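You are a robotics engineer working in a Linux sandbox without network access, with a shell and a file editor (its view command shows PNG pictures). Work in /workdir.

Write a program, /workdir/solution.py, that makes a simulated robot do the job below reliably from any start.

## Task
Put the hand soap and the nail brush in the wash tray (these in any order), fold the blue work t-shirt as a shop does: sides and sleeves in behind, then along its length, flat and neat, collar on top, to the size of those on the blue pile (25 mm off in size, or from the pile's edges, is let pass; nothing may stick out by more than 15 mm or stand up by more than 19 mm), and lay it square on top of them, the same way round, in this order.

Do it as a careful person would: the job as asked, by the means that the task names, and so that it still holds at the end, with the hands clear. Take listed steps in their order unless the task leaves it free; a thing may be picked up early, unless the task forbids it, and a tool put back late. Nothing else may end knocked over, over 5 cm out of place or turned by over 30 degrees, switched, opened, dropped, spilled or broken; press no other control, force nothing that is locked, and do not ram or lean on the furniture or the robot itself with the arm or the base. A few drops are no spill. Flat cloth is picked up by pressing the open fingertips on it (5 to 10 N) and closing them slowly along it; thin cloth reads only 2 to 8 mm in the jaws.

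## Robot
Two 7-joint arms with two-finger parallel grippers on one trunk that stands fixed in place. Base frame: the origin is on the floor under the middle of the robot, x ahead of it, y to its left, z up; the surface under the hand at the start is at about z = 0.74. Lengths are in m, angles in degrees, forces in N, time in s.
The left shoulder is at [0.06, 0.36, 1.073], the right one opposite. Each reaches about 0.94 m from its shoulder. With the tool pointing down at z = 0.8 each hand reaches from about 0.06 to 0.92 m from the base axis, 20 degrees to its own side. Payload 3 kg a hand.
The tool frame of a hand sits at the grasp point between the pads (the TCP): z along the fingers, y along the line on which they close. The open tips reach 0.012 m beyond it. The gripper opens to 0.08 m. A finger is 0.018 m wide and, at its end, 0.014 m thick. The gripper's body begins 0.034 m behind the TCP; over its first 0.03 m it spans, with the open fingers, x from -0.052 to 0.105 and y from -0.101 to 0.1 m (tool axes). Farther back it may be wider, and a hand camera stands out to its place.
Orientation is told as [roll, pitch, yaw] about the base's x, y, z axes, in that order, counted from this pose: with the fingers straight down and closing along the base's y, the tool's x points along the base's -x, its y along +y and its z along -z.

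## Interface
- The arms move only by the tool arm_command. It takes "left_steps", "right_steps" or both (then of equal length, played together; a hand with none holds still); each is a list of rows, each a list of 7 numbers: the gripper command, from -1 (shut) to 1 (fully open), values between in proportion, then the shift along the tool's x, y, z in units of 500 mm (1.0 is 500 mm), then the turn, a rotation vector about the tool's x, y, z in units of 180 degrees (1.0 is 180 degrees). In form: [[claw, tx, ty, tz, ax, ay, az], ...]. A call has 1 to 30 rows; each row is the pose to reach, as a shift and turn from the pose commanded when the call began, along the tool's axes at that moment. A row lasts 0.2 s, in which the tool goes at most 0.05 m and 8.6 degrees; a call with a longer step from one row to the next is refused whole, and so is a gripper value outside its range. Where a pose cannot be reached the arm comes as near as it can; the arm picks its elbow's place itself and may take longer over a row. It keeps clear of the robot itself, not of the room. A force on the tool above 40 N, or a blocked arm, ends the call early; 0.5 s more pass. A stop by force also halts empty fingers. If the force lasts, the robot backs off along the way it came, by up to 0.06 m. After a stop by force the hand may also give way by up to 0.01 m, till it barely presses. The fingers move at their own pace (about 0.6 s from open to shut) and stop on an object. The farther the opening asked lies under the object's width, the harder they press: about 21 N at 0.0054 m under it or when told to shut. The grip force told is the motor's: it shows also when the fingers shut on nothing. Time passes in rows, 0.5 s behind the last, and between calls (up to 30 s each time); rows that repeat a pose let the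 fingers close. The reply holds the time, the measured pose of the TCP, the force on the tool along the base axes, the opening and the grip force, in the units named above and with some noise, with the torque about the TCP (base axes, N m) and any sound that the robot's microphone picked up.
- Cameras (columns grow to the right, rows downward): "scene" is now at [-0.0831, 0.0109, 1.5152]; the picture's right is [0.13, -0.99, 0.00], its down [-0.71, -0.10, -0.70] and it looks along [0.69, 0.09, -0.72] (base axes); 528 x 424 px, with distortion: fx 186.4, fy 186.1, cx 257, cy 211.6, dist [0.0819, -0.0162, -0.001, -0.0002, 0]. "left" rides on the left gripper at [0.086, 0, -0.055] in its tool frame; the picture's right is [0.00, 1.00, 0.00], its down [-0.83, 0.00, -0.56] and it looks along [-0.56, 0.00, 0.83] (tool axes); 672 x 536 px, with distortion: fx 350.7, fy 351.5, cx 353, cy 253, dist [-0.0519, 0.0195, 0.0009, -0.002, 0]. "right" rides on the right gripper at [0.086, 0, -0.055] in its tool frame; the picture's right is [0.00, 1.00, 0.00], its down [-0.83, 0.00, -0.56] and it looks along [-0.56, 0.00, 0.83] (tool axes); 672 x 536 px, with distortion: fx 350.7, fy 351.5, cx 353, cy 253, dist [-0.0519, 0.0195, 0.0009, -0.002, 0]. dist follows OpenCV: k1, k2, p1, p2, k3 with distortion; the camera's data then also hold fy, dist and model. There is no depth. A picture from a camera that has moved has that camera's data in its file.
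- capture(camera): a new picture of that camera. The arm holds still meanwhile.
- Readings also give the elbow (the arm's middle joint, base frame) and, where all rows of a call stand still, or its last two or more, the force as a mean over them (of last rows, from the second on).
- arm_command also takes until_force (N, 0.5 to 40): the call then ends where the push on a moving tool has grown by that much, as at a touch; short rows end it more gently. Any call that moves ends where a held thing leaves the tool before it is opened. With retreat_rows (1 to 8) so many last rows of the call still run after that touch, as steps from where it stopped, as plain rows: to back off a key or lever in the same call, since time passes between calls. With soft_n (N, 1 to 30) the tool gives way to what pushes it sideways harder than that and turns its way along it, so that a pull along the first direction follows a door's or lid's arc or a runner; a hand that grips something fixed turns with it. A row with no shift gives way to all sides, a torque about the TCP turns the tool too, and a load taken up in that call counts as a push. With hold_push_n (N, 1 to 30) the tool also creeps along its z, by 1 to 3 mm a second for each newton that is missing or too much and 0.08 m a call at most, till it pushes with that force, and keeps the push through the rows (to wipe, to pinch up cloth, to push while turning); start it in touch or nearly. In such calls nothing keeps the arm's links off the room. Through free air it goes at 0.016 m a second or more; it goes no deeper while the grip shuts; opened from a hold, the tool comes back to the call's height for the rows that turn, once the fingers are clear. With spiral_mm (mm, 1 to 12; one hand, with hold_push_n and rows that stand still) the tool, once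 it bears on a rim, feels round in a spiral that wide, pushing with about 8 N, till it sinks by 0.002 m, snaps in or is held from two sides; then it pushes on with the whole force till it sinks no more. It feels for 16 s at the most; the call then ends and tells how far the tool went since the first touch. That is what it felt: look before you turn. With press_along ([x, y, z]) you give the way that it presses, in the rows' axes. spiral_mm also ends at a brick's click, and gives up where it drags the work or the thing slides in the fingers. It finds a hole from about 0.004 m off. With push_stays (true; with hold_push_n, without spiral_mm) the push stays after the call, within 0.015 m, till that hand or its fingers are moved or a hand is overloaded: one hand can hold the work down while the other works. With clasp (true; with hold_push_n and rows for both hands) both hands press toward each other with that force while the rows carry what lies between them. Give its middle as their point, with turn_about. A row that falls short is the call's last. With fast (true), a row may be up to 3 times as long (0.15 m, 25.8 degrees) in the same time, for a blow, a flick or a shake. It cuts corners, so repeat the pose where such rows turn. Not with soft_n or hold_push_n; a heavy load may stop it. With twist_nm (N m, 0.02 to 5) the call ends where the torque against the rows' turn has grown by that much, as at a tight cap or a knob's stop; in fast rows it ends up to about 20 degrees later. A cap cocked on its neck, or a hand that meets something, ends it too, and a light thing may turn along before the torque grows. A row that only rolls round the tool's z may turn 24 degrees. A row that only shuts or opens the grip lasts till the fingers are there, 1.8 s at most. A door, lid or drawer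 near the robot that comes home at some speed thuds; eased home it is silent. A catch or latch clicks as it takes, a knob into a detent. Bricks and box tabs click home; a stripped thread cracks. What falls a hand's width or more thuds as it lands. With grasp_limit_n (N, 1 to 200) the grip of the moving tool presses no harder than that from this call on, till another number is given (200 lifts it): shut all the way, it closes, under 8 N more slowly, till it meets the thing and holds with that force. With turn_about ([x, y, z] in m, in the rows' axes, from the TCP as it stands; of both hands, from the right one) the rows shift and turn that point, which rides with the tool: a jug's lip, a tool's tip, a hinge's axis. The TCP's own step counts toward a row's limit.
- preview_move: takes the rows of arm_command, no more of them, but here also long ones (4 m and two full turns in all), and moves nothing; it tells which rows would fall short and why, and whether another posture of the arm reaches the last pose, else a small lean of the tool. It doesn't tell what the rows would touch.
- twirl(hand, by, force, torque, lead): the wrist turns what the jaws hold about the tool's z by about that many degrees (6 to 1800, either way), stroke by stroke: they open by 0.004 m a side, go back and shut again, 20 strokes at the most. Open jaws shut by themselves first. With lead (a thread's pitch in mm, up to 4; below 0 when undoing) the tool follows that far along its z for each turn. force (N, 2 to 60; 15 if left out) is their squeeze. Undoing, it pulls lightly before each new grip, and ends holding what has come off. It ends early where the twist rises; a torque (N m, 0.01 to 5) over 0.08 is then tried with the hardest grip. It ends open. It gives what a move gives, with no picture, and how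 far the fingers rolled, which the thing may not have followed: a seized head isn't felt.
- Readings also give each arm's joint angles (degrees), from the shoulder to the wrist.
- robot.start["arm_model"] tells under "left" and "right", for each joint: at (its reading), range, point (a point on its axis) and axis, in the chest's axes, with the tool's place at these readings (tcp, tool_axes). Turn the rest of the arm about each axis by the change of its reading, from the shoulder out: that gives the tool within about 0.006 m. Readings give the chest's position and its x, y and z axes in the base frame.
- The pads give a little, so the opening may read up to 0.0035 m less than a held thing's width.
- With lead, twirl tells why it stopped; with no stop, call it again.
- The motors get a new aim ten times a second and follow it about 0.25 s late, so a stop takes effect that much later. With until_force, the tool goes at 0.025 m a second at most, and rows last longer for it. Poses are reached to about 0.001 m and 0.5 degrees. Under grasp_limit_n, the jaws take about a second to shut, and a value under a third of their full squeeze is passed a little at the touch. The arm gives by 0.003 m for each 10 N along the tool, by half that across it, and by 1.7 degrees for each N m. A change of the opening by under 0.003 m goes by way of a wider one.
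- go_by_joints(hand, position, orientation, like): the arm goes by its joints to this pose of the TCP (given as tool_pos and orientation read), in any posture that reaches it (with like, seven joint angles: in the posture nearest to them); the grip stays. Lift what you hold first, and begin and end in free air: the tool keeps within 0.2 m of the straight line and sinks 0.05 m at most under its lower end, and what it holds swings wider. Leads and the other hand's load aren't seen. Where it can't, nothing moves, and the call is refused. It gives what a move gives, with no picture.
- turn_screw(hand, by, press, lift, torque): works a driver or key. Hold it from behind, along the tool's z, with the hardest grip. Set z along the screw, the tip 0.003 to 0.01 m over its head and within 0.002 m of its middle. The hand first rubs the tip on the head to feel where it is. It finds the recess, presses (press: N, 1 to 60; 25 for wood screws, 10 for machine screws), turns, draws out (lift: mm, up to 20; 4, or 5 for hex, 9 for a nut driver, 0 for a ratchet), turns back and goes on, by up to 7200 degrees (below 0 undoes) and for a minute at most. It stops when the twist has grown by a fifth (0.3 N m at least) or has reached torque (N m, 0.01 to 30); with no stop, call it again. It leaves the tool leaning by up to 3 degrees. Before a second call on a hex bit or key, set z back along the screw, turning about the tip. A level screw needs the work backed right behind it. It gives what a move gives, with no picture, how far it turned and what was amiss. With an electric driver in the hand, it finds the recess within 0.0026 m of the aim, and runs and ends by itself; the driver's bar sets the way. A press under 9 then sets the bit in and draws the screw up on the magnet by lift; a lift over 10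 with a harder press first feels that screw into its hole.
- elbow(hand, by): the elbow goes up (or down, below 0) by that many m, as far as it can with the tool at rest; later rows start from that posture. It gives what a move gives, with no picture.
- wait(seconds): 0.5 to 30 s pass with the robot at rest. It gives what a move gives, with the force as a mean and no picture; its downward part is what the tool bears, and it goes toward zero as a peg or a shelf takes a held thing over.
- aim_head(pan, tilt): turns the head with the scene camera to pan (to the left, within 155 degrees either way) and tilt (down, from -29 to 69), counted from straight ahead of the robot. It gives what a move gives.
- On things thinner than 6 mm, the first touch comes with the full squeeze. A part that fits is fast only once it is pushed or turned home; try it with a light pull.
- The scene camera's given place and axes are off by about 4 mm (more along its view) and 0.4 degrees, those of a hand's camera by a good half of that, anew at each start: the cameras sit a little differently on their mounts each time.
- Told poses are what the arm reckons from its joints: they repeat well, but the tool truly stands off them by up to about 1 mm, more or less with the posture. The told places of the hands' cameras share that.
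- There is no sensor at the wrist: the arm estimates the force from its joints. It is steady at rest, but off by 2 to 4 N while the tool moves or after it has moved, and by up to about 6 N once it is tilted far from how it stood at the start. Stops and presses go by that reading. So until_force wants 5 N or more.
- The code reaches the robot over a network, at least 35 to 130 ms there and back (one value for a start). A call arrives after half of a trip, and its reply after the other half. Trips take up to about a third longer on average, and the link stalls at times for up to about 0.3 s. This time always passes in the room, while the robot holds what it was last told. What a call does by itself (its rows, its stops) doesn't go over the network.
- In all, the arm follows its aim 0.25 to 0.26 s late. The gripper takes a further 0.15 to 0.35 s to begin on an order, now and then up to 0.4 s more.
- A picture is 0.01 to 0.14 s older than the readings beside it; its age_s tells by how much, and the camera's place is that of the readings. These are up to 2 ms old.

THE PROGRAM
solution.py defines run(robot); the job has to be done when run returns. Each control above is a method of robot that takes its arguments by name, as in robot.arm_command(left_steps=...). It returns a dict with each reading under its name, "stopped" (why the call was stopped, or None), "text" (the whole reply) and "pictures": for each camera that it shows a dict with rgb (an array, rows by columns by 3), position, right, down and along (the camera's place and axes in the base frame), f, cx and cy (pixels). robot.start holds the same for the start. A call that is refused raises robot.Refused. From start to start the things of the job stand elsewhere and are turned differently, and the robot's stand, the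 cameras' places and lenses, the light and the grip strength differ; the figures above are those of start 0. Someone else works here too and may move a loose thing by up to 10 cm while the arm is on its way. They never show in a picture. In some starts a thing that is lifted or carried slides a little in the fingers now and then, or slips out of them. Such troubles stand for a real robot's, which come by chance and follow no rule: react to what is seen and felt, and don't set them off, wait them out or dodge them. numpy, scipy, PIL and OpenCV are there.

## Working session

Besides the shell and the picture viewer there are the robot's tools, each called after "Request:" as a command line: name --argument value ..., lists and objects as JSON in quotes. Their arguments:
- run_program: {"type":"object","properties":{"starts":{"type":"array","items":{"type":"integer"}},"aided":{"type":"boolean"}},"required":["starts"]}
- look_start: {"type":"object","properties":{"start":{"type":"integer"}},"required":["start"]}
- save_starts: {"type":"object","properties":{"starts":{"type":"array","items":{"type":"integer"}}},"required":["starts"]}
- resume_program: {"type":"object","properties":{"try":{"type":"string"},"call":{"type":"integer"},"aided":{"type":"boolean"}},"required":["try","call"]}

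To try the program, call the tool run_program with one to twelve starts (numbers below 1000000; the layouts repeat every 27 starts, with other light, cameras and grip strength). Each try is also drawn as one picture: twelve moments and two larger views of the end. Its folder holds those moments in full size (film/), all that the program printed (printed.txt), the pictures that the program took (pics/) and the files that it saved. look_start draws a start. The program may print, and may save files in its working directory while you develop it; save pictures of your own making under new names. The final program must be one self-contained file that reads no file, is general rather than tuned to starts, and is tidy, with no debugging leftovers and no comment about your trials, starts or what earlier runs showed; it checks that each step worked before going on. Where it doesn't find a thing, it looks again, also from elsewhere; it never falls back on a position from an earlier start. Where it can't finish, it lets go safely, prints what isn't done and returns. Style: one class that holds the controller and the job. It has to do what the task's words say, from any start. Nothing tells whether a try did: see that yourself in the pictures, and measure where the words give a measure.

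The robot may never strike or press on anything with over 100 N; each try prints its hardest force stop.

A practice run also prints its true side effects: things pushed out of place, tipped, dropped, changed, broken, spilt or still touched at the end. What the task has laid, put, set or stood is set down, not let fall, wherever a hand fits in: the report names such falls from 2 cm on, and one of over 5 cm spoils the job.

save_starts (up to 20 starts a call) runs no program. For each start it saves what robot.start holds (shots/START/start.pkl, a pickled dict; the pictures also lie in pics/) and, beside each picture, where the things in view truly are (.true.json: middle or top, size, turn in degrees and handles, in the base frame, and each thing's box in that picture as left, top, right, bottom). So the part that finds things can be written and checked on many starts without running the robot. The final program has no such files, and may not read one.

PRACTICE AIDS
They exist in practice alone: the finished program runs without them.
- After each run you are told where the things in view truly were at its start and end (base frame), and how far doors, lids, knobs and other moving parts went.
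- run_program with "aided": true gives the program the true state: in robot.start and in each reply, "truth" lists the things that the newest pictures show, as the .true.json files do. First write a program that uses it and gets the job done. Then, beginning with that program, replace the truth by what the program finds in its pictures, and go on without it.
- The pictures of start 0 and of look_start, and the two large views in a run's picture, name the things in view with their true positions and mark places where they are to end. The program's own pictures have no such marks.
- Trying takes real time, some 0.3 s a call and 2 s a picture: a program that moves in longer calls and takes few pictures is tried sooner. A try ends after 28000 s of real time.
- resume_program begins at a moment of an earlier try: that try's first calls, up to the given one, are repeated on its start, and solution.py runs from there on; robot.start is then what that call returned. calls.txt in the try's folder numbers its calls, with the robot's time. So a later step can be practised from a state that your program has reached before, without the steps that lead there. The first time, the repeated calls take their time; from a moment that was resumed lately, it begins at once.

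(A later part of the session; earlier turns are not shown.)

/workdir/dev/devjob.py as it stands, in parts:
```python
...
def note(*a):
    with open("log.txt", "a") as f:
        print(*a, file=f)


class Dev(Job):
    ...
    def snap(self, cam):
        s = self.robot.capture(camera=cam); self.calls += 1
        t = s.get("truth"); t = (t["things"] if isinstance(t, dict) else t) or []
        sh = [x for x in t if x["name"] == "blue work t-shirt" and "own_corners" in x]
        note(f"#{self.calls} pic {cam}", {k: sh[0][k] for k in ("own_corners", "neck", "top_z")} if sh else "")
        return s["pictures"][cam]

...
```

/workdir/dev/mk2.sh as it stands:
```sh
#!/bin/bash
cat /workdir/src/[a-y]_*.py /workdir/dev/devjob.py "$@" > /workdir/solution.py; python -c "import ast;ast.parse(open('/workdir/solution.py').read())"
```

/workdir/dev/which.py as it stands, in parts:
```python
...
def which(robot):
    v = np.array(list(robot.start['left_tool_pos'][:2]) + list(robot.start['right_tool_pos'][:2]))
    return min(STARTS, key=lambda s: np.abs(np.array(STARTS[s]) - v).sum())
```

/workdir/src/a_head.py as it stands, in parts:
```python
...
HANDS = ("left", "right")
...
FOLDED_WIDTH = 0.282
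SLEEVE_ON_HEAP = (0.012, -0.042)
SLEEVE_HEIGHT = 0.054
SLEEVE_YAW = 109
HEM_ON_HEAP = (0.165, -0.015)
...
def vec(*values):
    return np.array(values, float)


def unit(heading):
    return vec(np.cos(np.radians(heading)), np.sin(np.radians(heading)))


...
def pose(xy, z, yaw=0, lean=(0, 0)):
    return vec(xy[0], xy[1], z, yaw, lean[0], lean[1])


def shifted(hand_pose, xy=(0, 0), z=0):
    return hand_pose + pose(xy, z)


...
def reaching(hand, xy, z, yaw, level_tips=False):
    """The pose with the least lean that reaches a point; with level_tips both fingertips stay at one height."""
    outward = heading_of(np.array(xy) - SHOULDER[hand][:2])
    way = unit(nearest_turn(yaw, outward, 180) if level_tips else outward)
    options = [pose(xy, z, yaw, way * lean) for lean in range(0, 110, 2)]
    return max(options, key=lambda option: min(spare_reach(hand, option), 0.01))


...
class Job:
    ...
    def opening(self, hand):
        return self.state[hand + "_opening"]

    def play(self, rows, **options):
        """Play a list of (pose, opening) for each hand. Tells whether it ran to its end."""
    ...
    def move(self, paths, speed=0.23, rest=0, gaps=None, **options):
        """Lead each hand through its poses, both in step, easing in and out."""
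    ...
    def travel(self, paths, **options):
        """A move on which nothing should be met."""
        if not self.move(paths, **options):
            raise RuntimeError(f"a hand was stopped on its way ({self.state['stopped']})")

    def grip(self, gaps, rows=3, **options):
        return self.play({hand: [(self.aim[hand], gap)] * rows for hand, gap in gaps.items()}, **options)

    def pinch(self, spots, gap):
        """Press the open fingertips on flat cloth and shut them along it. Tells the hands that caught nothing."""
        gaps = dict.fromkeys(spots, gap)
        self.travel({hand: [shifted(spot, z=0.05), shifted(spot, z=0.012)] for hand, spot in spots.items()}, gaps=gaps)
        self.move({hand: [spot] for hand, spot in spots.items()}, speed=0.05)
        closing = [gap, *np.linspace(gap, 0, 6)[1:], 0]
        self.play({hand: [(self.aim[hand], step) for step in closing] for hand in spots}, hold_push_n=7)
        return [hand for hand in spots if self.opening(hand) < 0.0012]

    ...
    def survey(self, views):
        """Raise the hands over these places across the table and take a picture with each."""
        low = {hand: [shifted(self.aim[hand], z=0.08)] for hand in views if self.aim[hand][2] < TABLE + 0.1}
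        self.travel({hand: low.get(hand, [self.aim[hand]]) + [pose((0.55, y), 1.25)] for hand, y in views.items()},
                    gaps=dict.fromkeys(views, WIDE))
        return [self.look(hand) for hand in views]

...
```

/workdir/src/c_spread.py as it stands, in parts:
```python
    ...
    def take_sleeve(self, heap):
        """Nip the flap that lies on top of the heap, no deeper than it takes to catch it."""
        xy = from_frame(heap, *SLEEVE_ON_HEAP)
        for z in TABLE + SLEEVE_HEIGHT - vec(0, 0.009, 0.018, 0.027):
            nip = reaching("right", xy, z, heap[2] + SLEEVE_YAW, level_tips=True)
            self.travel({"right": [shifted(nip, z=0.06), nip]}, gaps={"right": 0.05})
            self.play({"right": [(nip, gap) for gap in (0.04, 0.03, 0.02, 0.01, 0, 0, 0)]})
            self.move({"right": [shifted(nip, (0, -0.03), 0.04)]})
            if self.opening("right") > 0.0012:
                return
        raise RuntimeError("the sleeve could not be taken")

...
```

View /tmp/a.png

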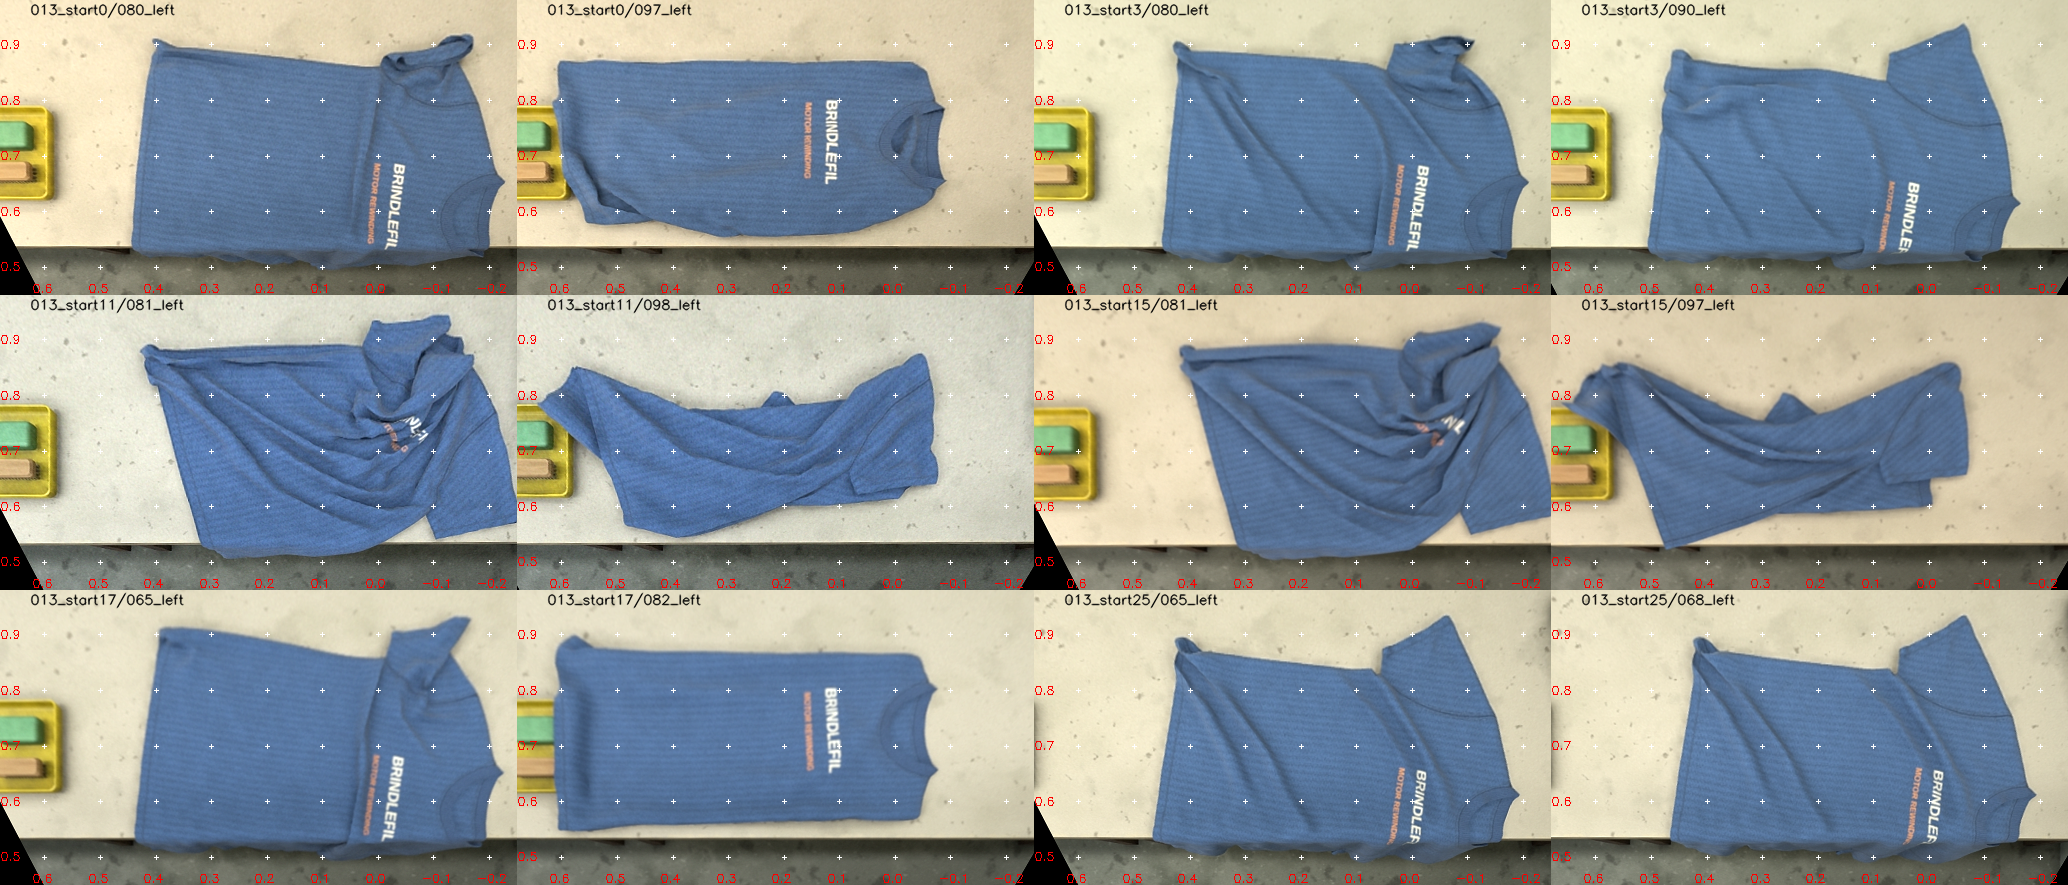

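```bash
cd /workdir; sed -n '/take_sleeve/,$p' runs/013_start17/log.txt | cut -c1-175 | sed 's/own_corners/oc/'; for s in 0 3 11 15 25; do echo == $s; grep -A2 -E 'take_sleeve|hold_push|tighten' runs/013_start$s/log.txt | grep -E '^ +[lr] ' | sed -E 's/ F .*//; s/ +/ /g' | uniq; done
```

```text
#34 t=69.9 r=105 take_from_heap>take_sleeve  
      r [ 0.79  -0.001  0.788] [208.   5.   3.] op 0.05 F [0.6, -0.4, 1.0] 
#35 t=87.0 r=351 take_from_heap>take_sleeve  
      r [ 0.79  -0.002  0.788] [208.   5.   3.] op 0.004 F [2.2, 0.0, 0.1] 
#36 t=88.2 r=371 take_from_heap>take_sleeve  
      r [ 0.789 -0.031  0.828] [208.   5.   3.] op 0.004 F [2.1, -1.5, -1.7] 
#37 t=90.2 r=413 guarded>take_from_heap  
      r [ 0.771 -0.158  0.891] [180.  -0.   0.] op 0.004 F [1.5, -1.0, 1.7] 
#38 t=92.4 r=461 take_from_heap>take_hem_corner  
      l [0.738 0.175 0.879] [ 0. -0. -0.] op 0.0799 F [-1.7, 0.2, 0.3] 
#39 pic left {'oc': [[0.74, 0.149, 0.751], [0.764, 0.064, 0.741], [0.823, 0.102, 0.741], [0.786, -0.155, 0.881]], 'neck': [0.763, 0.011, 0.776], 'top_z': 0.901}
#40 t=94.5 r=513 take_hem_corner>pinch  
      l [0.746 0.129 0.768] [ 0. -0. -0.] op 0.056 F [0.5, 0.0, 1.9] 
#41 t=95.7 r=533 take_hem_corner>pinch  
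      l [0.746 0.128 0.76 ] [-0. -0. -1.] op 0.056 F [-0.1, 0.2, 7.0]  OFF [ 0.    -0.003  0.004 -0.1   -0.001 -0.6  ]
#42 t=103.3 r=677 take_hem_corner>pinch {'hold_push_n': 7} 
      l [0.747 0.127 0.759] [-0. -0. -0.] op 0.0052 F [0.4, -1.4, 7.0] 
#43 t=107.4 r=717 lay_open>lead  
      l [0.547 0.358 1.296] [ 0.  0. -0.] op 0.0049 F [0.2, -4.5, -0.6]  OFF [-0.003 -0.002 -0.004  0.1    0.2   -0.1  ]
      r [ 0.549 -0.159  1.411] [180.  -0.   0.] op 0.0043 F [0.3, 1.0, -0.7] 
#44 t=111.1 r=744 lay_open>lead  
      l [0.458 0.247 0.98 ] [0. 0. 0.] op 0.005 F [-0.1, -4.0, -0.1] 
      r [ 0.459 -0.288  1.001] [180.   0.   0.] op 0.0038 F [0.6, 0.8, -0.2] 
#45 t=115.1 r=775 lay_open>lead  
      l [0.867 0.407 0.766] [-0.  6.  0.] op 0.005 F [-1.8, -4.4, 0.3] 
      r [ 0.889 -0.128  0.771] [180.  25.   7.] op 0.0038 F [-1.0, 0.9, 2.6]  OFF [ 0.001  0.002  0.005 -0.291  0.055  0.122]
#46 t=117.1 r=789 let_go>grip  
      l [0.868 0.407 0.766] [-0.  6.  0.] op 0.04 F [-0.5, -0.2, -1.0] 
      r [ 0.89  -0.13   0.767] [180.  25.   7.] op 0.0398 F [0.0, -2.5, 2.6]  OFF [ 0.    -0.002 -0.004 -0.1    0.012 -0.044]
#47 t=118.9 r=801 lay_open>let_go  
      l [0.868 0.449 0.855] [-0.  6.  1.] op 0.04 F [-0.1, -0.1, -0.7] 
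      r [ 0.889 -0.17   0.857] [180.  25.   7.] op 0.0398 F [0.6, -1.9, -0.8] 
#48 t=124.9 r=806 find_shirt>survey  
      l [0.55  0.169 1.248] [0. 0. 0.] op 0.0799 F [0.1, 0.3, -1.6] 
      r [ 0.55  -0.48   1.251] [ 0. -0. -0.] op 0.0797 F [0.1, -1.6, 1.3] 
#49 pic left {'oc': [[0.9, 0.395, 0.752], [0.532, 0.434, 0.66], [0.521, -0.002, 0.466], [0.903, -0.14, 0.749]], 'neck': [0.577, -0.194, 0.742], 'top_z': 0.765}
#50 pic right {'oc': [[0.9, 0.395, 0.752], [0.532, 0.434, 0.66], [0.521, -0.002, 0.466], [0.903, -0.14, 0.749]], 'neck': [0.577, -0.194, 0.742], 'top_z': 0.765}
#51 t=128.6 r=811 guarded>fold_sides  
      l [0.812 0.389 0.904] [-10.  -0.  -0.] op 0.0799 F [-0.7, -1.2, 0.7] 
      r [ 0.705 -0.19   0.906] [80. -0. -0.] op 0.0797 F [0.6, -0.3, 1.1] 
#52 t=130.4 r=814 fold_sides>pinch  
      l [0.812 0.388 0.766] [-11.  -0.  -0.] op 0.045 F [-0.5, 0.5, 0.6] 
      r [ 0.705 -0.191  0.768] [79. -0. -0.] op 0.0446 F [-0.8, -2.1, 1.4] 
#53 t=131.6 r=819 fold_sides>pinch  
      l [0.812 0.388 0.755] [-11.  -0.  -0.] op 0.045 F [-0.2, -0.7, 0.3] 
      r [ 0.705 -0.191  0.756] [79. -0. -0.] op 0.0446 F [1.0, -1.1, 1.8] 
#54 t=139.8 r=882 fold_sides>pinch {'hold_push_n': 7} 
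      l [0.813 0.387 0.754] [-10.   0.  -0.] op 0.0072 F [1.1, -0.5, 6.4] 
      r [ 0.706 -0.19   0.754] [80. -0.  0.] op 0.0034 F [1.6, -0.5, 6.1] 
#55 t=143.7 r=919 fold_sides>lead  
      l [0.757 0.535 1.268] [-0. 12.  3.] op 0.0032 F [-1.2, -1.0, -0.9]  OFF [-0.    -0.002 -0.004 -0.378 -0.101  0.116]
      r [ 0.755 -0.038  1.268] [90. 20.  9.] op 0.0034 F [-0.2, -1.5, -1.8]  OFF [-0.002  0.002 -0.004  0.076  0.143 -0.473]
#56 t=145.5 r=933 fold_sides>tighten {'until_force': 5} 
      l [0.757 0.566 1.268] [-0. 12.  3.] op 0.0032 F [-1.4, -2.3, -1.4] 
      r [ 0.755 -0.068  1.266] [90. 20.  9.] op 0.0034 F [-0.4, 2.3, -0.4] 
#57 t=149.1 r=964 fold_sides>lead  
      l [0.517 0.59  1.027] [ 0. -0.  0.] op 0.0032 F [0.1, -1.2, -0.8] 
      r [ 0.517 -0.04   1.028] [90.  0.  0.] op 0.0034 F [0.5, 0.1, 0.5] 
#58 t=153.3 r=1006 fold_sides>lead  
      l [0.842 0.591 0.762] [0. 7. 3.] op 0.0032 F [-1.8, -2.1, 0.6] 
      r [ 0.841 -0.038  0.762] [90. 18.  8.] op 0.0032 F [1.4, -0.9, 1.1] 
#59 t=154.9 r=1019 let_go>grip  
      l [0.843 0.591 0.763] [0. 8. 2.] op 0.0344 F [-0.1, -0.5, 0.4] 
      r [ 0.842 -0.038  0.764] [90. 18.  8.] op 0.034 F [2.6, -1.9, 4.1] 
#60 t=157.2 r=1033 fold_sides>let_go  
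      l [0.847 0.631 0.853] [0. 8. 2.] op 0.0344 F [-2.0, -1.1, -0.2] 
      r [ 0.847 -0.078  0.852] [90. 18.  8.] op 0.0344 F [1.2, 0.9, 1.5] 
#61 t=161.2 r=1036 survey  
      l [0.551 0.25  1.25 ] [0. 0. 0.] op 0.0799 F [0.4, -0.4, -1.7] 
      r [ 0.551 -0.401  1.249] [ 0. -0.  0.] op 0.0797 F [0.4, -1.6, -0.5] 
#62 pic left {'oc': [[0.86, 0.601, 0.742], [0.597, 0.602, 0.742], [0.749, 0.078, 0.741], [0.675, 0.095, 0.755]], 'neck': [0.731, -0.051, 0.742], 'top_z': 0.776}
#63 pic right {'oc': [[0.86, 0.601, 0.742], [0.597, 0.602, 0.742], [0.749, 0.078, 0.741], [0.675, 0.095, 0.755]], 'neck': [0.731, -0.051, 0.742], 'top_z': 0.776}
== 0
 r [0.794 0.004 0.794] [207. 7. 3.] op 0.0496
 r [0.794 0.003 0.794] [207. 7. 3.] op 0.0041
 r [ 0.794 -0.027 0.833] [207. 7. 4.] op 0.0041
 l [0.749 0.131 0.76 ] [-0. 0. -0.] op 0.0041
 l [0.791 0.405 0.756] [-6. 0. 0.] op 0.0027
 r [ 0.729 -0.185 0.755] [84. 0. 0.] op 0.0085
 l [0.758 0.573 1.269] [ 0. 11. 3.] op 0.0027
 r [ 0.76 -0.068 1.266] [90. 20. 9.] op 0.0037
== 3
 r [0.796 0.007 0.793] [207. 9. 4.] op 0.0495
 r [0.796 0.007 0.793] [207. 9. 4.] op 0.0036
 r [ 0.795 -0.023 0.834] [207. 9. 4.] op 0.0036
 l [0.745 0.129 0.759] [-0. -0. -0.] op 0.0059
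 l [0.783 0.411 0.755] [-4. 0. -0.] op 0.0076
 r [ 0.741 -0.162 0.754] [176. 0. 0.] op 0.0086
== 11
 r [0.789 0.005 0.792] [208. 7. 3.] op 0.05
 r [0.789 0.005 0.792] [208. 7. 3.] op 0.0032
 r [ 0.788 -0.025 0.833] [208. 7. 3.] op 0.0032
 l [0.747 0.136 0.759] [-0. -0. -0.] op 0.0036
 l [0.776 0.385 0.755] [-89. 1. 0.] op 0.0025
 r [ 0.789 -0.19 0.754] [182. 0. 0.] op 0.0029
 l [0.759 0.555 1.267] [-90. 9. 2.] op 0.0025
 r [ 0.759 -0.067 1.267] [180. 20. 9.] op 0.0029
== 15
 r [0.794 0.01 0.788] [208. 9. 5.] op 0.0496
 r [0.794 0.009 0.789] [208. 9. 5.] op 0.004
 r [ 0.794 -0.021 0.828] [208. 9. 5.] op 0.004
 l [0.755 0.129 0.757] [ 0. 0. -0.] op 0.0032
 l [0.782 0.383 0.756] [-90. 0. -0.] op 0.004
 r [ 0.779 -0.197 0.754] [90. 0. 0.] op 0.0027
 l [0.755 0.559 1.268] [-90. 9. 2.] op 0.004
 r [ 0.754 -0.068 1.267] [90. 20. 9.] op 0.0027
== 25
 r [0.79 0.105 0.793] [206. 23. 11.] op 0.0502
 r [0.789 0.105 0.794] [206. 23. 12.] op 0.0023
 r [0.789 0.074 0.834] [206. 23. 12.] op 0.0023
 l [0.745 0.234 0.759] [-0. 0. -0.] op 0.0042
```

```bash
cd /workdir; sed -n '3,12p;50,66p' runs/013_start17/calls.txt | cut -c1-200; sed -n '/hold_push/,$p' runs/013_start3/log.txt | tail -n 16 | cut -c1-170
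cat > dev/r3.py <<'EOF'

def run(robot):
    n = which(robot)
    j = Dev(robot); j.pile = vec(0.8, -0.6, 0, 0.3, 0.3); j.table_end = 0.7
    x, y, z, yaw = [(0.795, -0.01, 0.800, 135), (0.795, -0.01, 0.793, 135), (0.795, -0.01, 0.786, 135), (0.789, -0.005, 0.793, 135),
                    (0.801, -0.005, 0.793, 135), (0.795, -0.035, 0.800, 100), (0.795, -0.035, 0.793, 100), (0.795, -0.035, 0.786, 100),
                    (0.795, -0.07, 0.800, 100), (0.795, -0.07, 0.790, 100), (0.788, -0.02, 0.793, 207), (0.795, 0.003, 0.802, 207)][n]
    nip = reaching("right", (x, y), z, yaw)
    j.travel({"left": [pose((0.6, 0.3), 1.0, -60)], "right": [shifted(nip, z=0.2)]})
    if n == 0:
        j.travel({"left": [pose((0.77, 0.12), 0.84, -90, (0, -10))]}); j.snap("left")
        j.travel({"left": [pose((0.68, 0.0), 0.87, 0)], "right": [pose((0.7, -0.4), 1.0, yaw)]}); j.snap("left")
        j.travel({"left": [pose((0.6, 0.3), 1.0, -60)]})
    j.travel({"right": [shifted(nip, z=0.05), nip]}, gaps={"right": 0.05})
    t = j.state["clock"]
    if n % 2: j.play({"right": [(shifted(nip, z=0.0004 * (i % 2)), g) for i, g in enumerate((0.04, 0.03, 0.02, 0.01, 0, 0))]})
    else: j.grip({"right": 0}, rows=1)
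    o = j.opening("right"); t = j.state["clock"] - t
    j.move({"right": [shifted(nip, (0, -0.03), 0.04), pose((0.77, -0.158), 0.89, yaw)]})
    s = robot.capture(camera="left")["truth"]; s = s["things"] if isinstance(s, dict) else s
    s = [x for x in s if "neck" in x][0]
    print(n, (x, y, z, yaw), round(t, 1), o, j.opening("right"), "H1", s["own_corners"][0], "tip", s["own_corners"][3], "neck", s["neck"])
EOF
dev/mk2.sh dev/which.py dev/r3.py
```

```text
3 2.6 s capture
4 7.1 s arm_command
5 7.1 s capture
6 8.8 s arm_command
7 10.6 s arm_command
8 12.8 s arm_command
9 17.2 s arm_command
10 19.0 s arm_command
11 20.8 s arm_command
12 23.2 s arm_command
50 125.0 s capture
51 128.6 s arm_command
52 130.4 s arm_command
53 131.6 s arm_command
54 139.8 s arm_command
55 143.7 s arm_command
56 145.5 s arm_command
57 149.1 s arm_command
58 153.3 s arm_command
59 154.9 s arm_command
60 157.2 s arm_command
61 161.2 s arm_command
62 161.3 s capture
63 161.4 s capture
    ~~~~^^
  File "solution.py", line 566, in fold_sides
    self.lead([at(far - 0.11, 0.2), at(far - 0.085, 0.52)])
    ~~~~~~~~~^^^^^^^^^^^^^^^^^^^^^^^^^^^^^^^^^^^^^^^^^^^^^^
  File "solution.py", line 492, in lead
    self.holding()
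    ~~~~~~~~~~~~^^
  File "solution.py", line 487, in holding
    raise RuntimeError("the shirt slipped from a hand")
RuntimeError: the shirt slipped from a hand

#69 t=165.5 r=820 survey  
      l [0.552 0.247 1.249] [-0. -0. -0.] op 0.0799 F [0.3, 1.0, -2.5] 
      r [ 0.551 -0.401  1.248] [-0.  0. -0.] op 0.0799 F [1.3, 1.0, -1.1] 
#70 pic left {'own_corners': [[0.869, 0.465, 0.748], [0.53, 0.506, 0.65], [0.524, 0.074, 0.436], [0.91, -0.064, 0.751]], 'neck': [0.542, -0.128, 0.744], 'top_z': 0.767}
#71 pic right {'own_corners': [[0.869, 0.465, 0.748], [0.53, 0.506, 0.65], [0.524, 0.074, 0.436], [0.91, -0.064, 0.751]], 'neck': [0.542, -0.128, 0.744], 'top_z': 0.767}
```

Request:
run_program --starts '[0,1,2,3,4,5,6,7,8,9,10,11]' --aided true

```text
start 0: the program ran to its end; ended at 27 s after 10 calls; force stops 0; side effects: shop tee is still touched; picture: runs/014_start0/film.png
truly, at the start (base frame, m): hand soap middle [0.604, -0.107, 0.752], turned -89.0 degrees; wash tray top [0.695, 0.33, 0.744], turned -90.0 degrees; nail brush middle [0.621, -0.206, 0.753], turned -115.0 degrees; blue work t-shirt middle [0.768, -0.025, 0.764], its own corners (two of the hem, then the upper outer ends) [[0.737, 0.151, 0.75], [0.764, 0.064, 0.741], [0.823, 0.102, 0.741], [0.798, 0.022, 0.784]], the middle of its top edge [0.762, 0.011, 0.776], 22% lying open; wash tray middle [0.695, 0.33, 0.751], turned -90.0 degrees; folded blue t-shirt middle [0.803, -0.542, 0.769], turned -97.0 degrees; folded blue t-shirt middle [0.807, -0.555, 0.749], turned -99.0 degrees
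truly, at the end (base frame, m): hand soap middle [0.604, -0.107, 0.752], turned -89.0 degrees; wash tray top [0.695, 0.33, 0.744], turned -90.0 degrees; nail brush middle [0.621, -0.206, 0.753], turned -115.0 degrees; blue work t-shirt middle [0.769, -0.033, 0.768], its own corners (two of the hem, then the upper outer ends) [[0.737, 0.15, 0.75], [0.764, 0.064, 0.741], [0.823, 0.102, 0.741], [0.778, -0.13, 0.879]], the middle of its top edge [0.763, 0.011, 0.777], 22% lying open; wash tray middle [0.695, 0.33, 0.751], turned -90.0 degrees; folded blue t-shirt middle [0.803, -0.542, 0.769], turned -97.0 degrees; folded blue t-shirt middle [0.807, -0.555, 0.749], turned -99.0 degrees
0 (0.795, -0.01, 0.8, 135) 5.6 0.0024 0.0024 H1 [0.737, 0.151, 0.75] tip [0.777, -0.13, 0.878] neck [0.763, 0.01, 0.777]

start 1: the program ran to its end; ended at 18 s after 5 calls; force stops 0; side effects: shop tee is still touched; picture: runs/014_start1/film.png
truly, at the start (base frame, m): hand soap middle [0.606, -0.103, 0.752], turned -61.0 degrees; wash tray top [0.695, 0.33, 0.744], turned -90.0 degrees; nail brush middle [0.589, -0.272, 0.753], turned -77.0 degrees; blue work t-shirt middle [0.768, -0.025, 0.764], its own corners (two of the hem, then the upper outer ends) [[0.737, 0.151, 0.75], [0.764, 0.064, 0.741], [0.823, 0.102, 0.741], [0.798, 0.022, 0.784]], the middle of its top edge [0.762, 0.011, 0.776], 22% lying open; wash tray middle [0.695, 0.33, 0.751], turned -90.0 degrees; folded blue t-shirt middle [0.821, -0.409, 0.769], turned -90.0 degrees; folded blue t-shirt middle [0.827, -0.418, 0.749], turned -93.0 degrees
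truly, at the end (base frame, m): hand soap middle [0.606, -0.103, 0.752], turned -61.0 degrees; wash tray top [0.695, 0.33, 0.744], turned -90.0 degrees; nail brush middle [0.589, -0.272, 0.753], turned -77.0 degrees; blue work t-shirt middle [0.768, -0.033, 0.768], its own corners (two of the hem, then the upper outer ends) [[0.737, 0.15, 0.75], [0.764, 0.064, 0.741], [0.823, 0.102, 0.741], [0.778, -0.133, 0.88]], the middle of its top edge [0.763, 0.009, 0.778], 22% lying open; wash tray middle [0.695, 0.33, 0.751], turned -90.0 degrees; folded blue t-shirt middle [0.821, -0.409, 0.769], turned -90.0 degrees; folded blue t-shirt middle [0.827, -0.418, 0.749], turned -93.0 degrees
1 (0.795, -0.01, 0.793, 135) 7.6 0.003 0.003 H1 [0.737, 0.15, 0.75] tip [0.778, -0.133, 0.88] neck [0.763, 0.009, 0.778]

start 2: the program ran to its end; ended at 14 s after 5 calls; force stops 0; side effects: shop tee is still touched; picture: runs/014_start2/film.png
truly, at the start (base frame, m): hand soap middle [0.591, -0.099, 0.752], turned -73.0 degrees; wash tray top [0.695, 0.33, 0.744], turned -90.0 degrees; nail brush middle [0.585, -0.294, 0.753], turned -99.0 degrees; blue work t-shirt middle [0.768, -0.025, 0.764], its own corners (two of the hem, then the upper outer ends) [[0.737, 0.15, 0.75], [0.764, 0.064, 0.741], [0.823, 0.102, 0.741], [0.798, 0.021, 0.784]], the middle of its top edge [0.762, 0.011, 0.776], 22% lying open; wash tray middle [0.695, 0.33, 0.751], turned -90.0 degrees
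truly, at the end (base frame, m): hand soap middle [0.591, -0.099, 0.752], turned -73.0 degrees; wash tray top [0.695, 0.33, 0.744], turned -90.0 degrees; nail brush middle [0.585, -0.294, 0.753], turned -99.0 degrees; blue work t-shirt middle [0.769, -0.034, 0.769], its own corners (two of the hem, then the upper outer ends) [[0.738, 0.15, 0.75], [0.764, 0.064, 0.741], [0.823, 0.102, 0.741], [0.762, -0.138, 0.869]], the middle of its top edge [0.764, 0.008, 0.778], 22% lying open; wash tray middle [0.695, 0.33, 0.751], turned -90.0 degrees; folded blue t-shirt middle [0.833, -0.465, 0.769], turned -97.0 degrees; folded blue t-shirt middle [0.837, -0.478, 0.749], turned -99.0 degrees
2 (0.795, -0.01, 0.786, 135) 3.3 0.0041 0.0039 H1 [0.738, 0.15, 0.75] tip [0.762, -0.138, 0.869] neck [0.764, 0.008, 0.778]

start 3: the program ran to its end; ended at 20 s after 5 calls; force stops 0; side effects: shop tee is still touched; picture: runs/014_start3/film.png
truly, at the start (base frame, m): hand soap middle [0.617, -0.145, 0.752], turned -98.0 degrees; wash tray top [0.695, 0.33, 0.744], turned -90.0 degrees; nail brush middle [0.69, -0.271, 0.753], turned -102.0 degrees; blue work t-shirt middle [0.768, -0.025, 0.764], its own corners (two of the hem, then the upper outer ends) [[0.737, 0.15, 0.75], [0.764, 0.064, 0.741], [0.823, 0.102, 0.741], [0.798, 0.021, 0.784]], the middle of its top edge [0.762, 0.011, 0.776], 22% lying open; wash tray middle [0.695, 0.33, 0.751], turned -90.0 degrees
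truly, at the end (base frame, m): hand soap middle [0.617, -0.145, 0.752], turned -98.0 degrees; wash tray top [0.695, 0.33, 0.744], turned -90.0 degrees; nail brush middle [0.69, -0.271, 0.753], turned -102.0 degrees; blue work t-shirt middle [0.769, -0.034, 0.768], its own corners (two of the hem, then the upper outer ends) [[0.737, 0.15, 0.75], [0.764, 0.064, 0.741], [0.823, 0.102, 0.741], [0.785, -0.148, 0.874]], the middle of its top edge [0.764, 0.008, 0.779], 22% lying open; wash tray middle [0.695, 0.33, 0.751], turned -90.0 degrees; folded blue t-shirt middle [0.822, -0.539, 0.769], turned -102.0 degrees; folded blue t-shirt middle [0.824, -0.545, 0.749], turned -104.0 degrees
3 (0.789, -0.005, 0.793, 135) 8.8 0.0036 0.0036 H1 [0.737, 0.15, 0.75] tip [0.785, -0.148, 0.874] neck [0.764, 0.008, 0.779]

start 4: the program ran to its end; ended at 16 s after 5 calls; force stops 0; side effects: shop tee is still touched; picture: runs/014_start4/film.png
truly, at the start (base frame, m): hand soap middle [0.667, -0.247, 0.752], turned -103.0 degrees; wash tray top [0.695, 0.33, 0.744], turned -90.0 degrees; nail brush middle [0.585, -0.322, 0.753], turned -85.0 degrees; blue work t-shirt middle [0.768, -0.025, 0.764], its own corners (two of the hem, then the upper outer ends) [[0.737, 0.15, 0.75], [0.764, 0.064, 0.741], [0.823, 0.102, 0.741], [0.798, 0.021, 0.784]], the middle of its top edge [0.762, 0.011, 0.776], 22% lying open; wash tray middle [0.695, 0.33, 0.751], turned -90.0 degrees
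truly, at the end (base frame, m): hand soap middle [0.667, -0.247, 0.752], turned -103.0 degrees; wash tray top [0.695, 0.33, 0.744], turned -90.0 degrees; nail brush middle [0.585, -0.322, 0.753], turned -85.0 degrees; blue work t-shirt middle [0.769, -0.034, 0.768], its own corners (two of the hem, then the upper outer ends) [[0.737, 0.15, 0.75], [0.764, 0.064, 0.741], [0.823, 0.102, 0.741], [0.76, -0.14, 0.88]], the middle of its top edge [0.763, 0.01, 0.777], 22% lying open; wash tray middle [0.695, 0.33, 0.751], turned -90.0 degrees; folded blue t-shirt middle [0.8, -0.54, 0.769], turned -94.0 degrees; folded blue t-shirt middle [0.804, -0.554, 0.749], turned -97.0 degrees
4 (0.801, -0.005, 0.793, 135) 5.6 0.004 0.004 H1 [0.737, 0.15, 0.75] tip [0.76, -0.14, 0.88] neck [0.763, 0.01, 0.777]

start 5: the program ran to its end; ended at 17 s after 5 calls; force stops 0; side effects: shop tee is still touched; picture: runs/014_start5/film.png
truly, at the start (base frame, m): hand soap middle [0.675, -0.236, 0.752], turned -81.0 degrees; wash tray top [0.695, 0.33, 0.744], turned -90.0 degrees; nail brush middle [0.591, -0.269, 0.753], turned -115.0 degrees; blue work t-shirt middle [0.768, -0.025, 0.764], its own corners (two of the hem, then the upper outer ends) [[0.737, 0.15, 0.75], [0.764, 0.064, 0.741], [0.823, 0.102, 0.741], [0.798, 0.021, 0.784]], the middle of its top edge [0.762, 0.011, 0.776], 22% lying open; wash tray middle [0.695, 0.33, 0.751], turned -90.0 degrees
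truly, at the end (base frame, m): hand soap middle [0.675, -0.236, 0.752], turned -81.0 degrees; wash tray top [0.695, 0.33, 0.744], turned -90.0 degrees; nail brush middle [0.591, -0.269, 0.753], turned -115.0 degrees; blue work t-shirt middle [0.769, -0.036, 0.77], its own corners (two of the hem, then the upper outer ends) [[0.737, 0.15, 0.75], [0.764, 0.064, 0.741], [0.823, 0.102, 0.741], [0.789, -0.11, 0.867]], the middle of its top edge [0.763, 0.01, 0.779], 22% lying open; wash tray middle [0.695, 0.33, 0.751], turned -90.0 degrees; folded blue t-shirt middle [0.809, -0.52, 0.769], turned -101.0 degrees; folded blue t-shirt middle [0.811, -0.528, 0.749], turned -103.0 degrees
5 (0.795, -0.035, 0.8, 100) 7.6 0.0034 0.0034 H1 [0.737, 0.15, 0.75] tip [0.789, -0.11, 0.868] neck [0.763, 0.01, 0.778]

start 6: the program ran to its end; ended at 15 s after 5 calls; force stops 0; side effects: shop tee is still touched; picture: runs/014_start6/film.png
truly, at the start (base frame, m): hand soap middle [0.608, -0.086, 0.752], turned -81.0 degrees; wash tray top [0.695, 0.33, 0.744], turned -90.0 degrees; nail brush middle [0.61, -0.217, 0.753], turned -84.0 degrees; blue work t-shirt middle [0.768, -0.025, 0.764], its own corners (two of the hem, then the upper outer ends) [[0.737, 0.15, 0.75], [0.764, 0.064, 0.741], [0.823, 0.102, 0.741], [0.798, 0.021, 0.784]], the middle of its top edge [0.762, 0.011, 0.776], 22% lying open; wash tray middle [0.695, 0.33, 0.751], turned -90.0 degrees; folded blue t-shirt middle [0.85, -0.462, 0.769], turned -94.0 degrees
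truly, at the end (base frame, m): hand soap middle [0.608, -0.086, 0.752], turned -81.0 degrees; wash tray top [0.695, 0.33, 0.744], turned -90.0 degrees; nail brush middle [0.61, -0.217, 0.753], turned -84.0 degrees; blue work t-shirt middle [0.769, -0.036, 0.771], its own corners (two of the hem, then the upper outer ends) [[0.737, 0.15, 0.75], [0.764, 0.064, 0.741], [0.823, 0.102, 0.741], [0.784, -0.106, 0.873]], the middle of its top edge [0.765, 0.009, 0.78], 22% lying open; wash tray middle [0.695, 0.33, 0.751], turned -90.0 degrees; folded blue t-shirt middle [0.85, -0.462, 0.769], turned -94.0 degrees; folded blue t-shirt middle [0.855, -0.475, 0.749], turned -96.0 degrees
6 (0.795, -0.035, 0.793, 100) 5.6 0.0036 0.0036 H1 [0.737, 0.15, 0.75] tip [0.784, -0.106, 0.873] neck [0.765, 0.009, 0.78]

start 7: the program ran to its end; ended at 12 s after 5 calls; force stops 0; side effects: shop tee is still touched; picture: runs/014_start7/film.png
truly, at the start (base frame, m): hand soap middle [0.593, -0.199, 0.752], turned -76.0 degrees; wash tray top [0.695, 0.33, 0.744], turned -90.0 degrees; nail brush middle [0.585, -0.336, 0.753], turned -104.0 degrees; blue work t-shirt middle [0.768, -0.025, 0.764], its own corners (two of the hem, then the upper outer ends) [[0.737, 0.15, 0.75], [0.764, 0.064, 0.741], [0.823, 0.102, 0.741], [0.798, 0.021, 0.784]], the middle of its top edge [0.762, 0.011, 0.776], 22% lying open; wash tray middle [0.695, 0.33, 0.751], turned -90.0 degrees; folded blue t-shirt middle [0.831, -0.421, 0.769], turned -96.0 degrees
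truly, at the end (base frame, m): hand soap middle [0.593, -0.199, 0.752], turned -76.0 degrees; wash tray top [0.695, 0.33, 0.744], turned -90.0 degrees; nail brush middle [0.585, -0.336, 0.753], turned -104.0 degrees; blue work t-shirt middle [0.768, -0.046, 0.778], its own corners (two of the hem, then the upper outer ends) [[0.738, 0.15, 0.75], [0.764, 0.064, 0.741], [0.824, 0.102, 0.741], [0.787, -0.11, 0.88]], the middle of its top edge [0.784, -0.058, 0.822], 23% lying open; wash tray middle [0.695, 0.33, 0.751], turned -90.0 degrees; folded blue t-shirt middle [0.831, -0.421, 0.769], turned -96.0 degrees; folded blue t-shirt middle [0.835, -0.435, 0.749], turned -98.0 degrees
7 (0.795, -0.035, 0.786, 100) 2.9 0.0065 0.0063 H1 [0.738, 0.15, 0.75] tip [0.786, -0.109, 0.88] neck [0.782, -0.058, 0.822]

start 8: the program ran to its end; ended at 10 s after 5 calls; force stops 0; side effects: shop tee is still touched; picture: runs/014_start8/film.png
truly, at the start (base frame, m): hand soap middle [0.609, -0.075, 0.752], turned -69.0 degrees; wash tray top [0.695, 0.33, 0.744], turned -90.0 degrees; nail brush middle [0.633, -0.225, 0.753], turned -119.0 degrees; blue work t-shirt middle [0.768, -0.025, 0.764], its own corners (two of the hem, then the upper outer ends) [[0.737, 0.15, 0.75], [0.764, 0.064, 0.741], [0.823, 0.102, 0.741], [0.798, 0.021, 0.784]], the middle of its top edge [0.762, 0.011, 0.776], 22% lying open; wash tray middle [0.695, 0.33, 0.751], turned -90.0 degrees; folded blue t-shirt middle [0.776, -0.525, 0.769], turned -78.0 degrees; folded blue t-shirt middle [0.781, -0.526, 0.749], turned -81.0 degrees
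truly, at the end (base frame, m): hand soap middle [0.609, -0.075, 0.752], turned -69.0 degrees; wash tray top [0.695, 0.33, 0.744], turned -90.0 degrees; nail brush middle [0.633, -0.225, 0.753], turned -119.0 degrees; blue work t-shirt middle [0.769, -0.035, 0.771], its own corners (two of the hem, then the upper outer ends) [[0.737, 0.15, 0.75], [0.764, 0.064, 0.741], [0.823, 0.102, 0.741], [0.762, -0.088, 0.83]], the middle of its top edge [0.763, 0.009, 0.779], 22% lying open; wash tray middle [0.695, 0.33, 0.751], turned -90.0 degrees; folded blue t-shirt middle [0.776, -0.525, 0.769], turned -78.0 degrees; folded blue t-shirt middle [0.781, -0.526, 0.749], turned -81.0 degrees
8 (0.795, -0.07, 0.8, 100) 1.9 0.0032 0.0032 H1 [0.737, 0.15, 0.75] tip [0.762, -0.088, 0.83] neck [0.763, 0.009, 0.779]

start 9: the program ran to its end; ended at 15 s after 5 calls; force stops 0; side effects: shop tee is still touched; picture: runs/014_start9/film.png
truly, at the start (base frame, m): hand soap middle [0.613, -0.108, 0.752], turned -87.0 degrees; wash tray top [0.695, 0.33, 0.744], turned -90.0 degrees; nail brush middle [0.612, -0.259, 0.753], turned -103.0 degrees; blue work t-shirt middle [0.768, -0.025, 0.764], its own corners (two of the hem, then the upper outer ends) [[0.737, 0.15, 0.75], [0.764, 0.064, 0.741], [0.823, 0.102, 0.741], [0.798, 0.021, 0.784]], the middle of its top edge [0.762, 0.011, 0.776], 22% lying open; wash tray middle [0.695, 0.33, 0.751], turned -90.0 degrees; folded blue t-shirt middle [0.835, -0.532, 0.769], turned -82.0 degrees; folded blue t-shirt middle [0.839, -0.531, 0.749], turned -84.0 degrees
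truly, at the end (base frame, m): hand soap middle [0.613, -0.108, 0.752], turned -87.0 degrees; wash tray top [0.695, 0.33, 0.744], turned -90.0 degrees; nail brush middle [0.612, -0.259, 0.753], turned -103.0 degrees; blue work t-shirt middle [0.77, -0.035, 0.772], its own corners (two of the hem, then the upper outer ends) [[0.737, 0.15, 0.75], [0.764, 0.064, 0.741], [0.823, 0.102, 0.741], [0.801, -0.089, 0.85]], the middle of its top edge [0.765, 0.009, 0.78], 22% lying open; wash tray middle [0.695, 0.33, 0.751], turned -90.0 degrees; folded blue t-shirt middle [0.835, -0.532, 0.769], turned -82.0 degrees; folded blue t-shirt middle [0.839, -0.531, 0.749], turned -84.0 degrees
9 (0.795, -0.07, 0.79, 100) 7.4 0.0038 0.0038 H1 [0.737, 0.15, 0.75] tip [0.8, -0.088, 0.85] neck [0.765, 0.009, 0.78]

start 10: the program ran to its end; ended at 19 s after 6 calls; force stops 0; side effects: shop tee is still touched; picture: runs/014_start10/film.png
truly, at the start (base frame, m): hand soap middle [0.626, -0.198, 0.752], turned -69.0 degrees; wash tray top [0.695, 0.33, 0.744], turned -90.0 degrees; nail brush middle [0.6, -0.3, 0.753], turned -94.0 degrees; blue work t-shirt middle [0.768, -0.025, 0.764], its own corners (two of the hem, then the upper outer ends) [[0.737, 0.15, 0.75], [0.764, 0.064, 0.741], [0.823, 0.102, 0.741], [0.798, 0.021, 0.784]], the middle of its top edge [0.762, 0.011, 0.776], 22% lying open; wash tray middle [0.695, 0.33, 0.751], turned -90.0 degrees; folded blue t-shirt middle [0.8, -0.516, 0.769], turned -84.0 degrees; folded blue t-shirt middle [0.805, -0.518, 0.749], turned -87.0 degrees
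truly, at the end (base frame, m): hand soap middle [0.626, -0.198, 0.752], turned -69.0 degrees; wash tray top [0.695, 0.33, 0.744], turned -90.0 degrees; nail brush middle [0.6, -0.3, 0.753], turned -94.0 degrees; blue work t-shirt middle [0.767, -0.033, 0.769], its own corners (two of the hem, then the upper outer ends) [[0.737, 0.15, 0.75], [0.764, 0.064, 0.741], [0.823, 0.102, 0.741], [0.804, -0.123, 0.885]], the middle of its top edge [0.763, 0.01, 0.777], 22% lying open; wash tray middle [0.695, 0.33, 0.751], turned -90.0 degrees; folded blue t-shirt middle [0.8, -0.516, 0.769], turned -84.0 degrees; folded blue t-shirt middle [0.805, -0.518, 0.749], turned -87.0 degrees
10 (0.788, -0.02, 0.793, 207) 5.6 0.003 0.003 H1 [0.737, 0.15, 0.75] tip [0.804, -0.123, 0.886] neck [0.763, 0.01, 0.777]

start 11: the program ran to its end; ended at 21 s after 6 calls; force stops 0; side effects: shop tee is still touched; picture: runs/014_start11/film.png
truly, at the start (base frame, m): hand soap middle [0.588, -0.08, 0.752], turned -93.0 degrees; wash tray top [0.695, 0.33, 0.744], turned -90.0 degrees; nail brush middle [0.592, -0.254, 0.753], turned -89.0 degrees; blue work t-shirt middle [0.768, -0.025, 0.764], its own corners (two of the hem, then the upper outer ends) [[0.737, 0.15, 0.75], [0.764, 0.064, 0.741], [0.823, 0.102, 0.741], [0.798, 0.021, 0.784]], the middle of its top edge [0.762, 0.011, 0.776], 22% lying open; wash tray middle [0.695, 0.33, 0.751], turned -90.0 degrees
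truly, at the end (base frame, m): hand soap middle [0.588, -0.08, 0.752], turned -93.0 degrees; wash tray top [0.695, 0.33, 0.744], turned -90.0 degrees; nail brush middle [0.592, -0.254, 0.753], turned -89.0 degrees; blue work t-shirt middle [0.767, -0.032, 0.768], its own corners (two of the hem, then the upper outer ends) [[0.738, 0.15, 0.75], [0.764, 0.064, 0.741], [0.823, 0.102, 0.741], [0.796, -0.145, 0.874]], the middle of its top edge [0.763, 0.011, 0.777], 22% lying open; wash tray middle [0.695, 0.33, 0.751], turned -90.0 degrees; folded blue t-shirt middle [0.852, -0.42, 0.769], turned -94.0 degrees; folded blue t-shirt middle [0.857, -0.434, 0.749], turned -97.0 degrees
11 (0.795, 0.003, 0.802, 207) 7.6 0.0032 0.0032 H1 [0.738, 0.15, 0.75] tip [0.796, -0.145, 0.874] neck [0.763, 0.011, 0.777]
```

```bash
cd /workdir; grep -A8 'fold_sides>pinch {' runs/013_start3/log.txt | cut -c1-220; grep -A5 'fold_sides>pinch {' runs/013_start0/log.txt | cut -c1-160; ls runs/013_start3/film
```

```text
#67 t=157.4 r=792 fold_sides>pinch {'hold_push_n': 7} 
      l [0.783 0.411 0.755] [-4.  0. -0.] op 0.0076 F [0.2, -2.9, 7.2] 
      r [ 0.741 -0.162  0.754] [176.   0.   0.] op 0.0086 F [0.4, 1.7, 7.2] 
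#68 t=159.0 r=804 fold_sides>lead  STOP stopped in row 5 (right hand): the held thing left the tool; the comma
      l [0.76  0.461 0.825] [-2.  0.  0.] op 0.0023 F [-3.1, 1.9, -1.8]  OFF [ 0.003 -0.065 -0.447 -2.4   -9.607 -1.82 ]
      r [ 0.735 -0.114  0.826] [178.   0.   0.] op 0.0 F [-3.1, 2.1, 1.8]  OFF [ -0.022  -0.074  -0.446  -2.199 -19.586  -8.995]
Traceback (most recent call last):
  File "solution.py", line 627, in guarded
    step()
#67 t=141.5 r=725 fold_sides>pinch {'hold_push_n': 7} 
      l [0.791 0.405 0.756] [-6.  0.  0.] op 0.0027 F [-0.4, -1.8, 7.2] 
      r [ 0.729 -0.185  0.755] [84.  0.  0.] op 0.0085 F [-1.0, 0.3, 7.2] 
#68 t=145.4 r=755 fold_sides>lead  
      l [0.758 0.543 1.27 ] [ 0. 12.  3.] op 0.0024 F [0.9, -0.2, 0.3] 
      r [ 0.76  -0.039  1.267] [90. 20.  9.] op 0.0037 F [0.2, -0.1, -0.1]  OFF [ 0.001  0.001 -0.005  0.081 -0.169 -0.353]
00_0s.png
01_13s.png
02_28s.png
03_40s.png
04_53s.png
05_68s.png
06_83s.png
07_102s.png
08_118s.png
09_133s.png
10_157s.png
11_166s.png
```

```bash
cd /workdir; python - <<'EOF'
s=open('src/a_head.py').read()
s=s.replace('''        closing = [gap, *np.linspace(gap, 0, 6)[1:], 0]
        self.play({hand: [(self.aim[hand], step) for step in closing] for hand in spots}, hold_push_n=7)
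''','''        self.play({hand: [(self.aim[hand], step) for step in (gap, gap / 2, 0)] for hand in spots}, hold_push_n=push)
        self.move({hand: [shifted(self.aim[hand], z=0.006)] for hand in spots}, rest=2)
''').replace("def pinch(self, spots, gap):","def pinch(self, spots, gap, push=7):")
s=s.replace("SLEEVE_ON_HEAP = (0.012, -0.042)","SLEEVE_ON_HEAP = (0.0, -0.043)").replace("SLEEVE_YAW = 109","SLEEVE_YAW = 37")
open('src/a_head.py','w').write(s)
s=open('src/c_spread.py').read()
s=s.replace('''            nip = reaching("right", xy, z, heap[2] + SLEEVE_YAW, level_tips=True)''','''            nip = reaching("right", xy, z, heap[2] + SLEEVE_YAW)''')
s=s.replace('''            self.play({"right": [(nip, gap) for gap in (0.04, 0.03, 0.02, 0.01, 0, 0, 0)]})''','''            self.grip({"right": 0}, rows=1)''')
open('src/c_spread.py','w').write(s)
EOF
cat > dev/r4.py <<'EOF'

def run(robot):
    j = Dev(robot)
    spots = {"left": reaching("left", (0.825, -0.028), 0.757, -180, True), "right": reaching("right", (0.61, -0.028), 0.757, 0, True)}
    spots["right"][4] = 12
    note(spots)
    j.travel({"left": [pose((0.7, 0.25), 1.0, -180), shifted(spots["left"], z=0.1)], "right": [pose((0.55, -0.3), 1.0), shifted(spots["right"], z=0.1)]})
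    j.pinch(spots, 0.07, 8); j.snap("left"); j.snap("right")
    def at(c, z, turn, half=0.108):
        d = half * unit(turn)
        return reaching("left", c + d, z, turn - 180), reaching("right", c - d, z, turn)
    def lead(*P, **k):
        j.move({"left": [p[0] for p in P], "right": [p[1] for p in P]}, **k)
    lead(at(vec(0.70, 0.03), 0.95, 0), at(vec(0.62, 0.08), 1.2, 20), at(vec(0.58, 0.08), 1.42, 45)); j.snap("scene")
    lead(at(vec(0.65, 0.0), 1.42, 90), at(vec(0.80, 0.0), 1.42, 90), rest=3); j.snap("scene"); j.snap("left")
    lead(at(vec(0.76, 0.0), 1.34, 90), at(vec(0.50, 0.0), 1.09, 90), speed=0.15); j.snap("scene"); j.snap("left")
    lead(at(vec(0.57, 0.0), 1.07, 90), at(vec(0.87, 0.0), 0.785, 90), speed=0.15)
    j.grip(dict.fromkeys(HANDS, 0.04), rows=1)
    j.move({h: [shifted(j.aim[h], (0.01, 0), 0.01), shifted(j.aim[h], (-0.01, 0), 0.1)] for h in HANDS})
    j.survey({"left": 0.1, "right": -0.3})
EOF
dev/mk2.sh dev/r4.py
```

```text
(no output)
```

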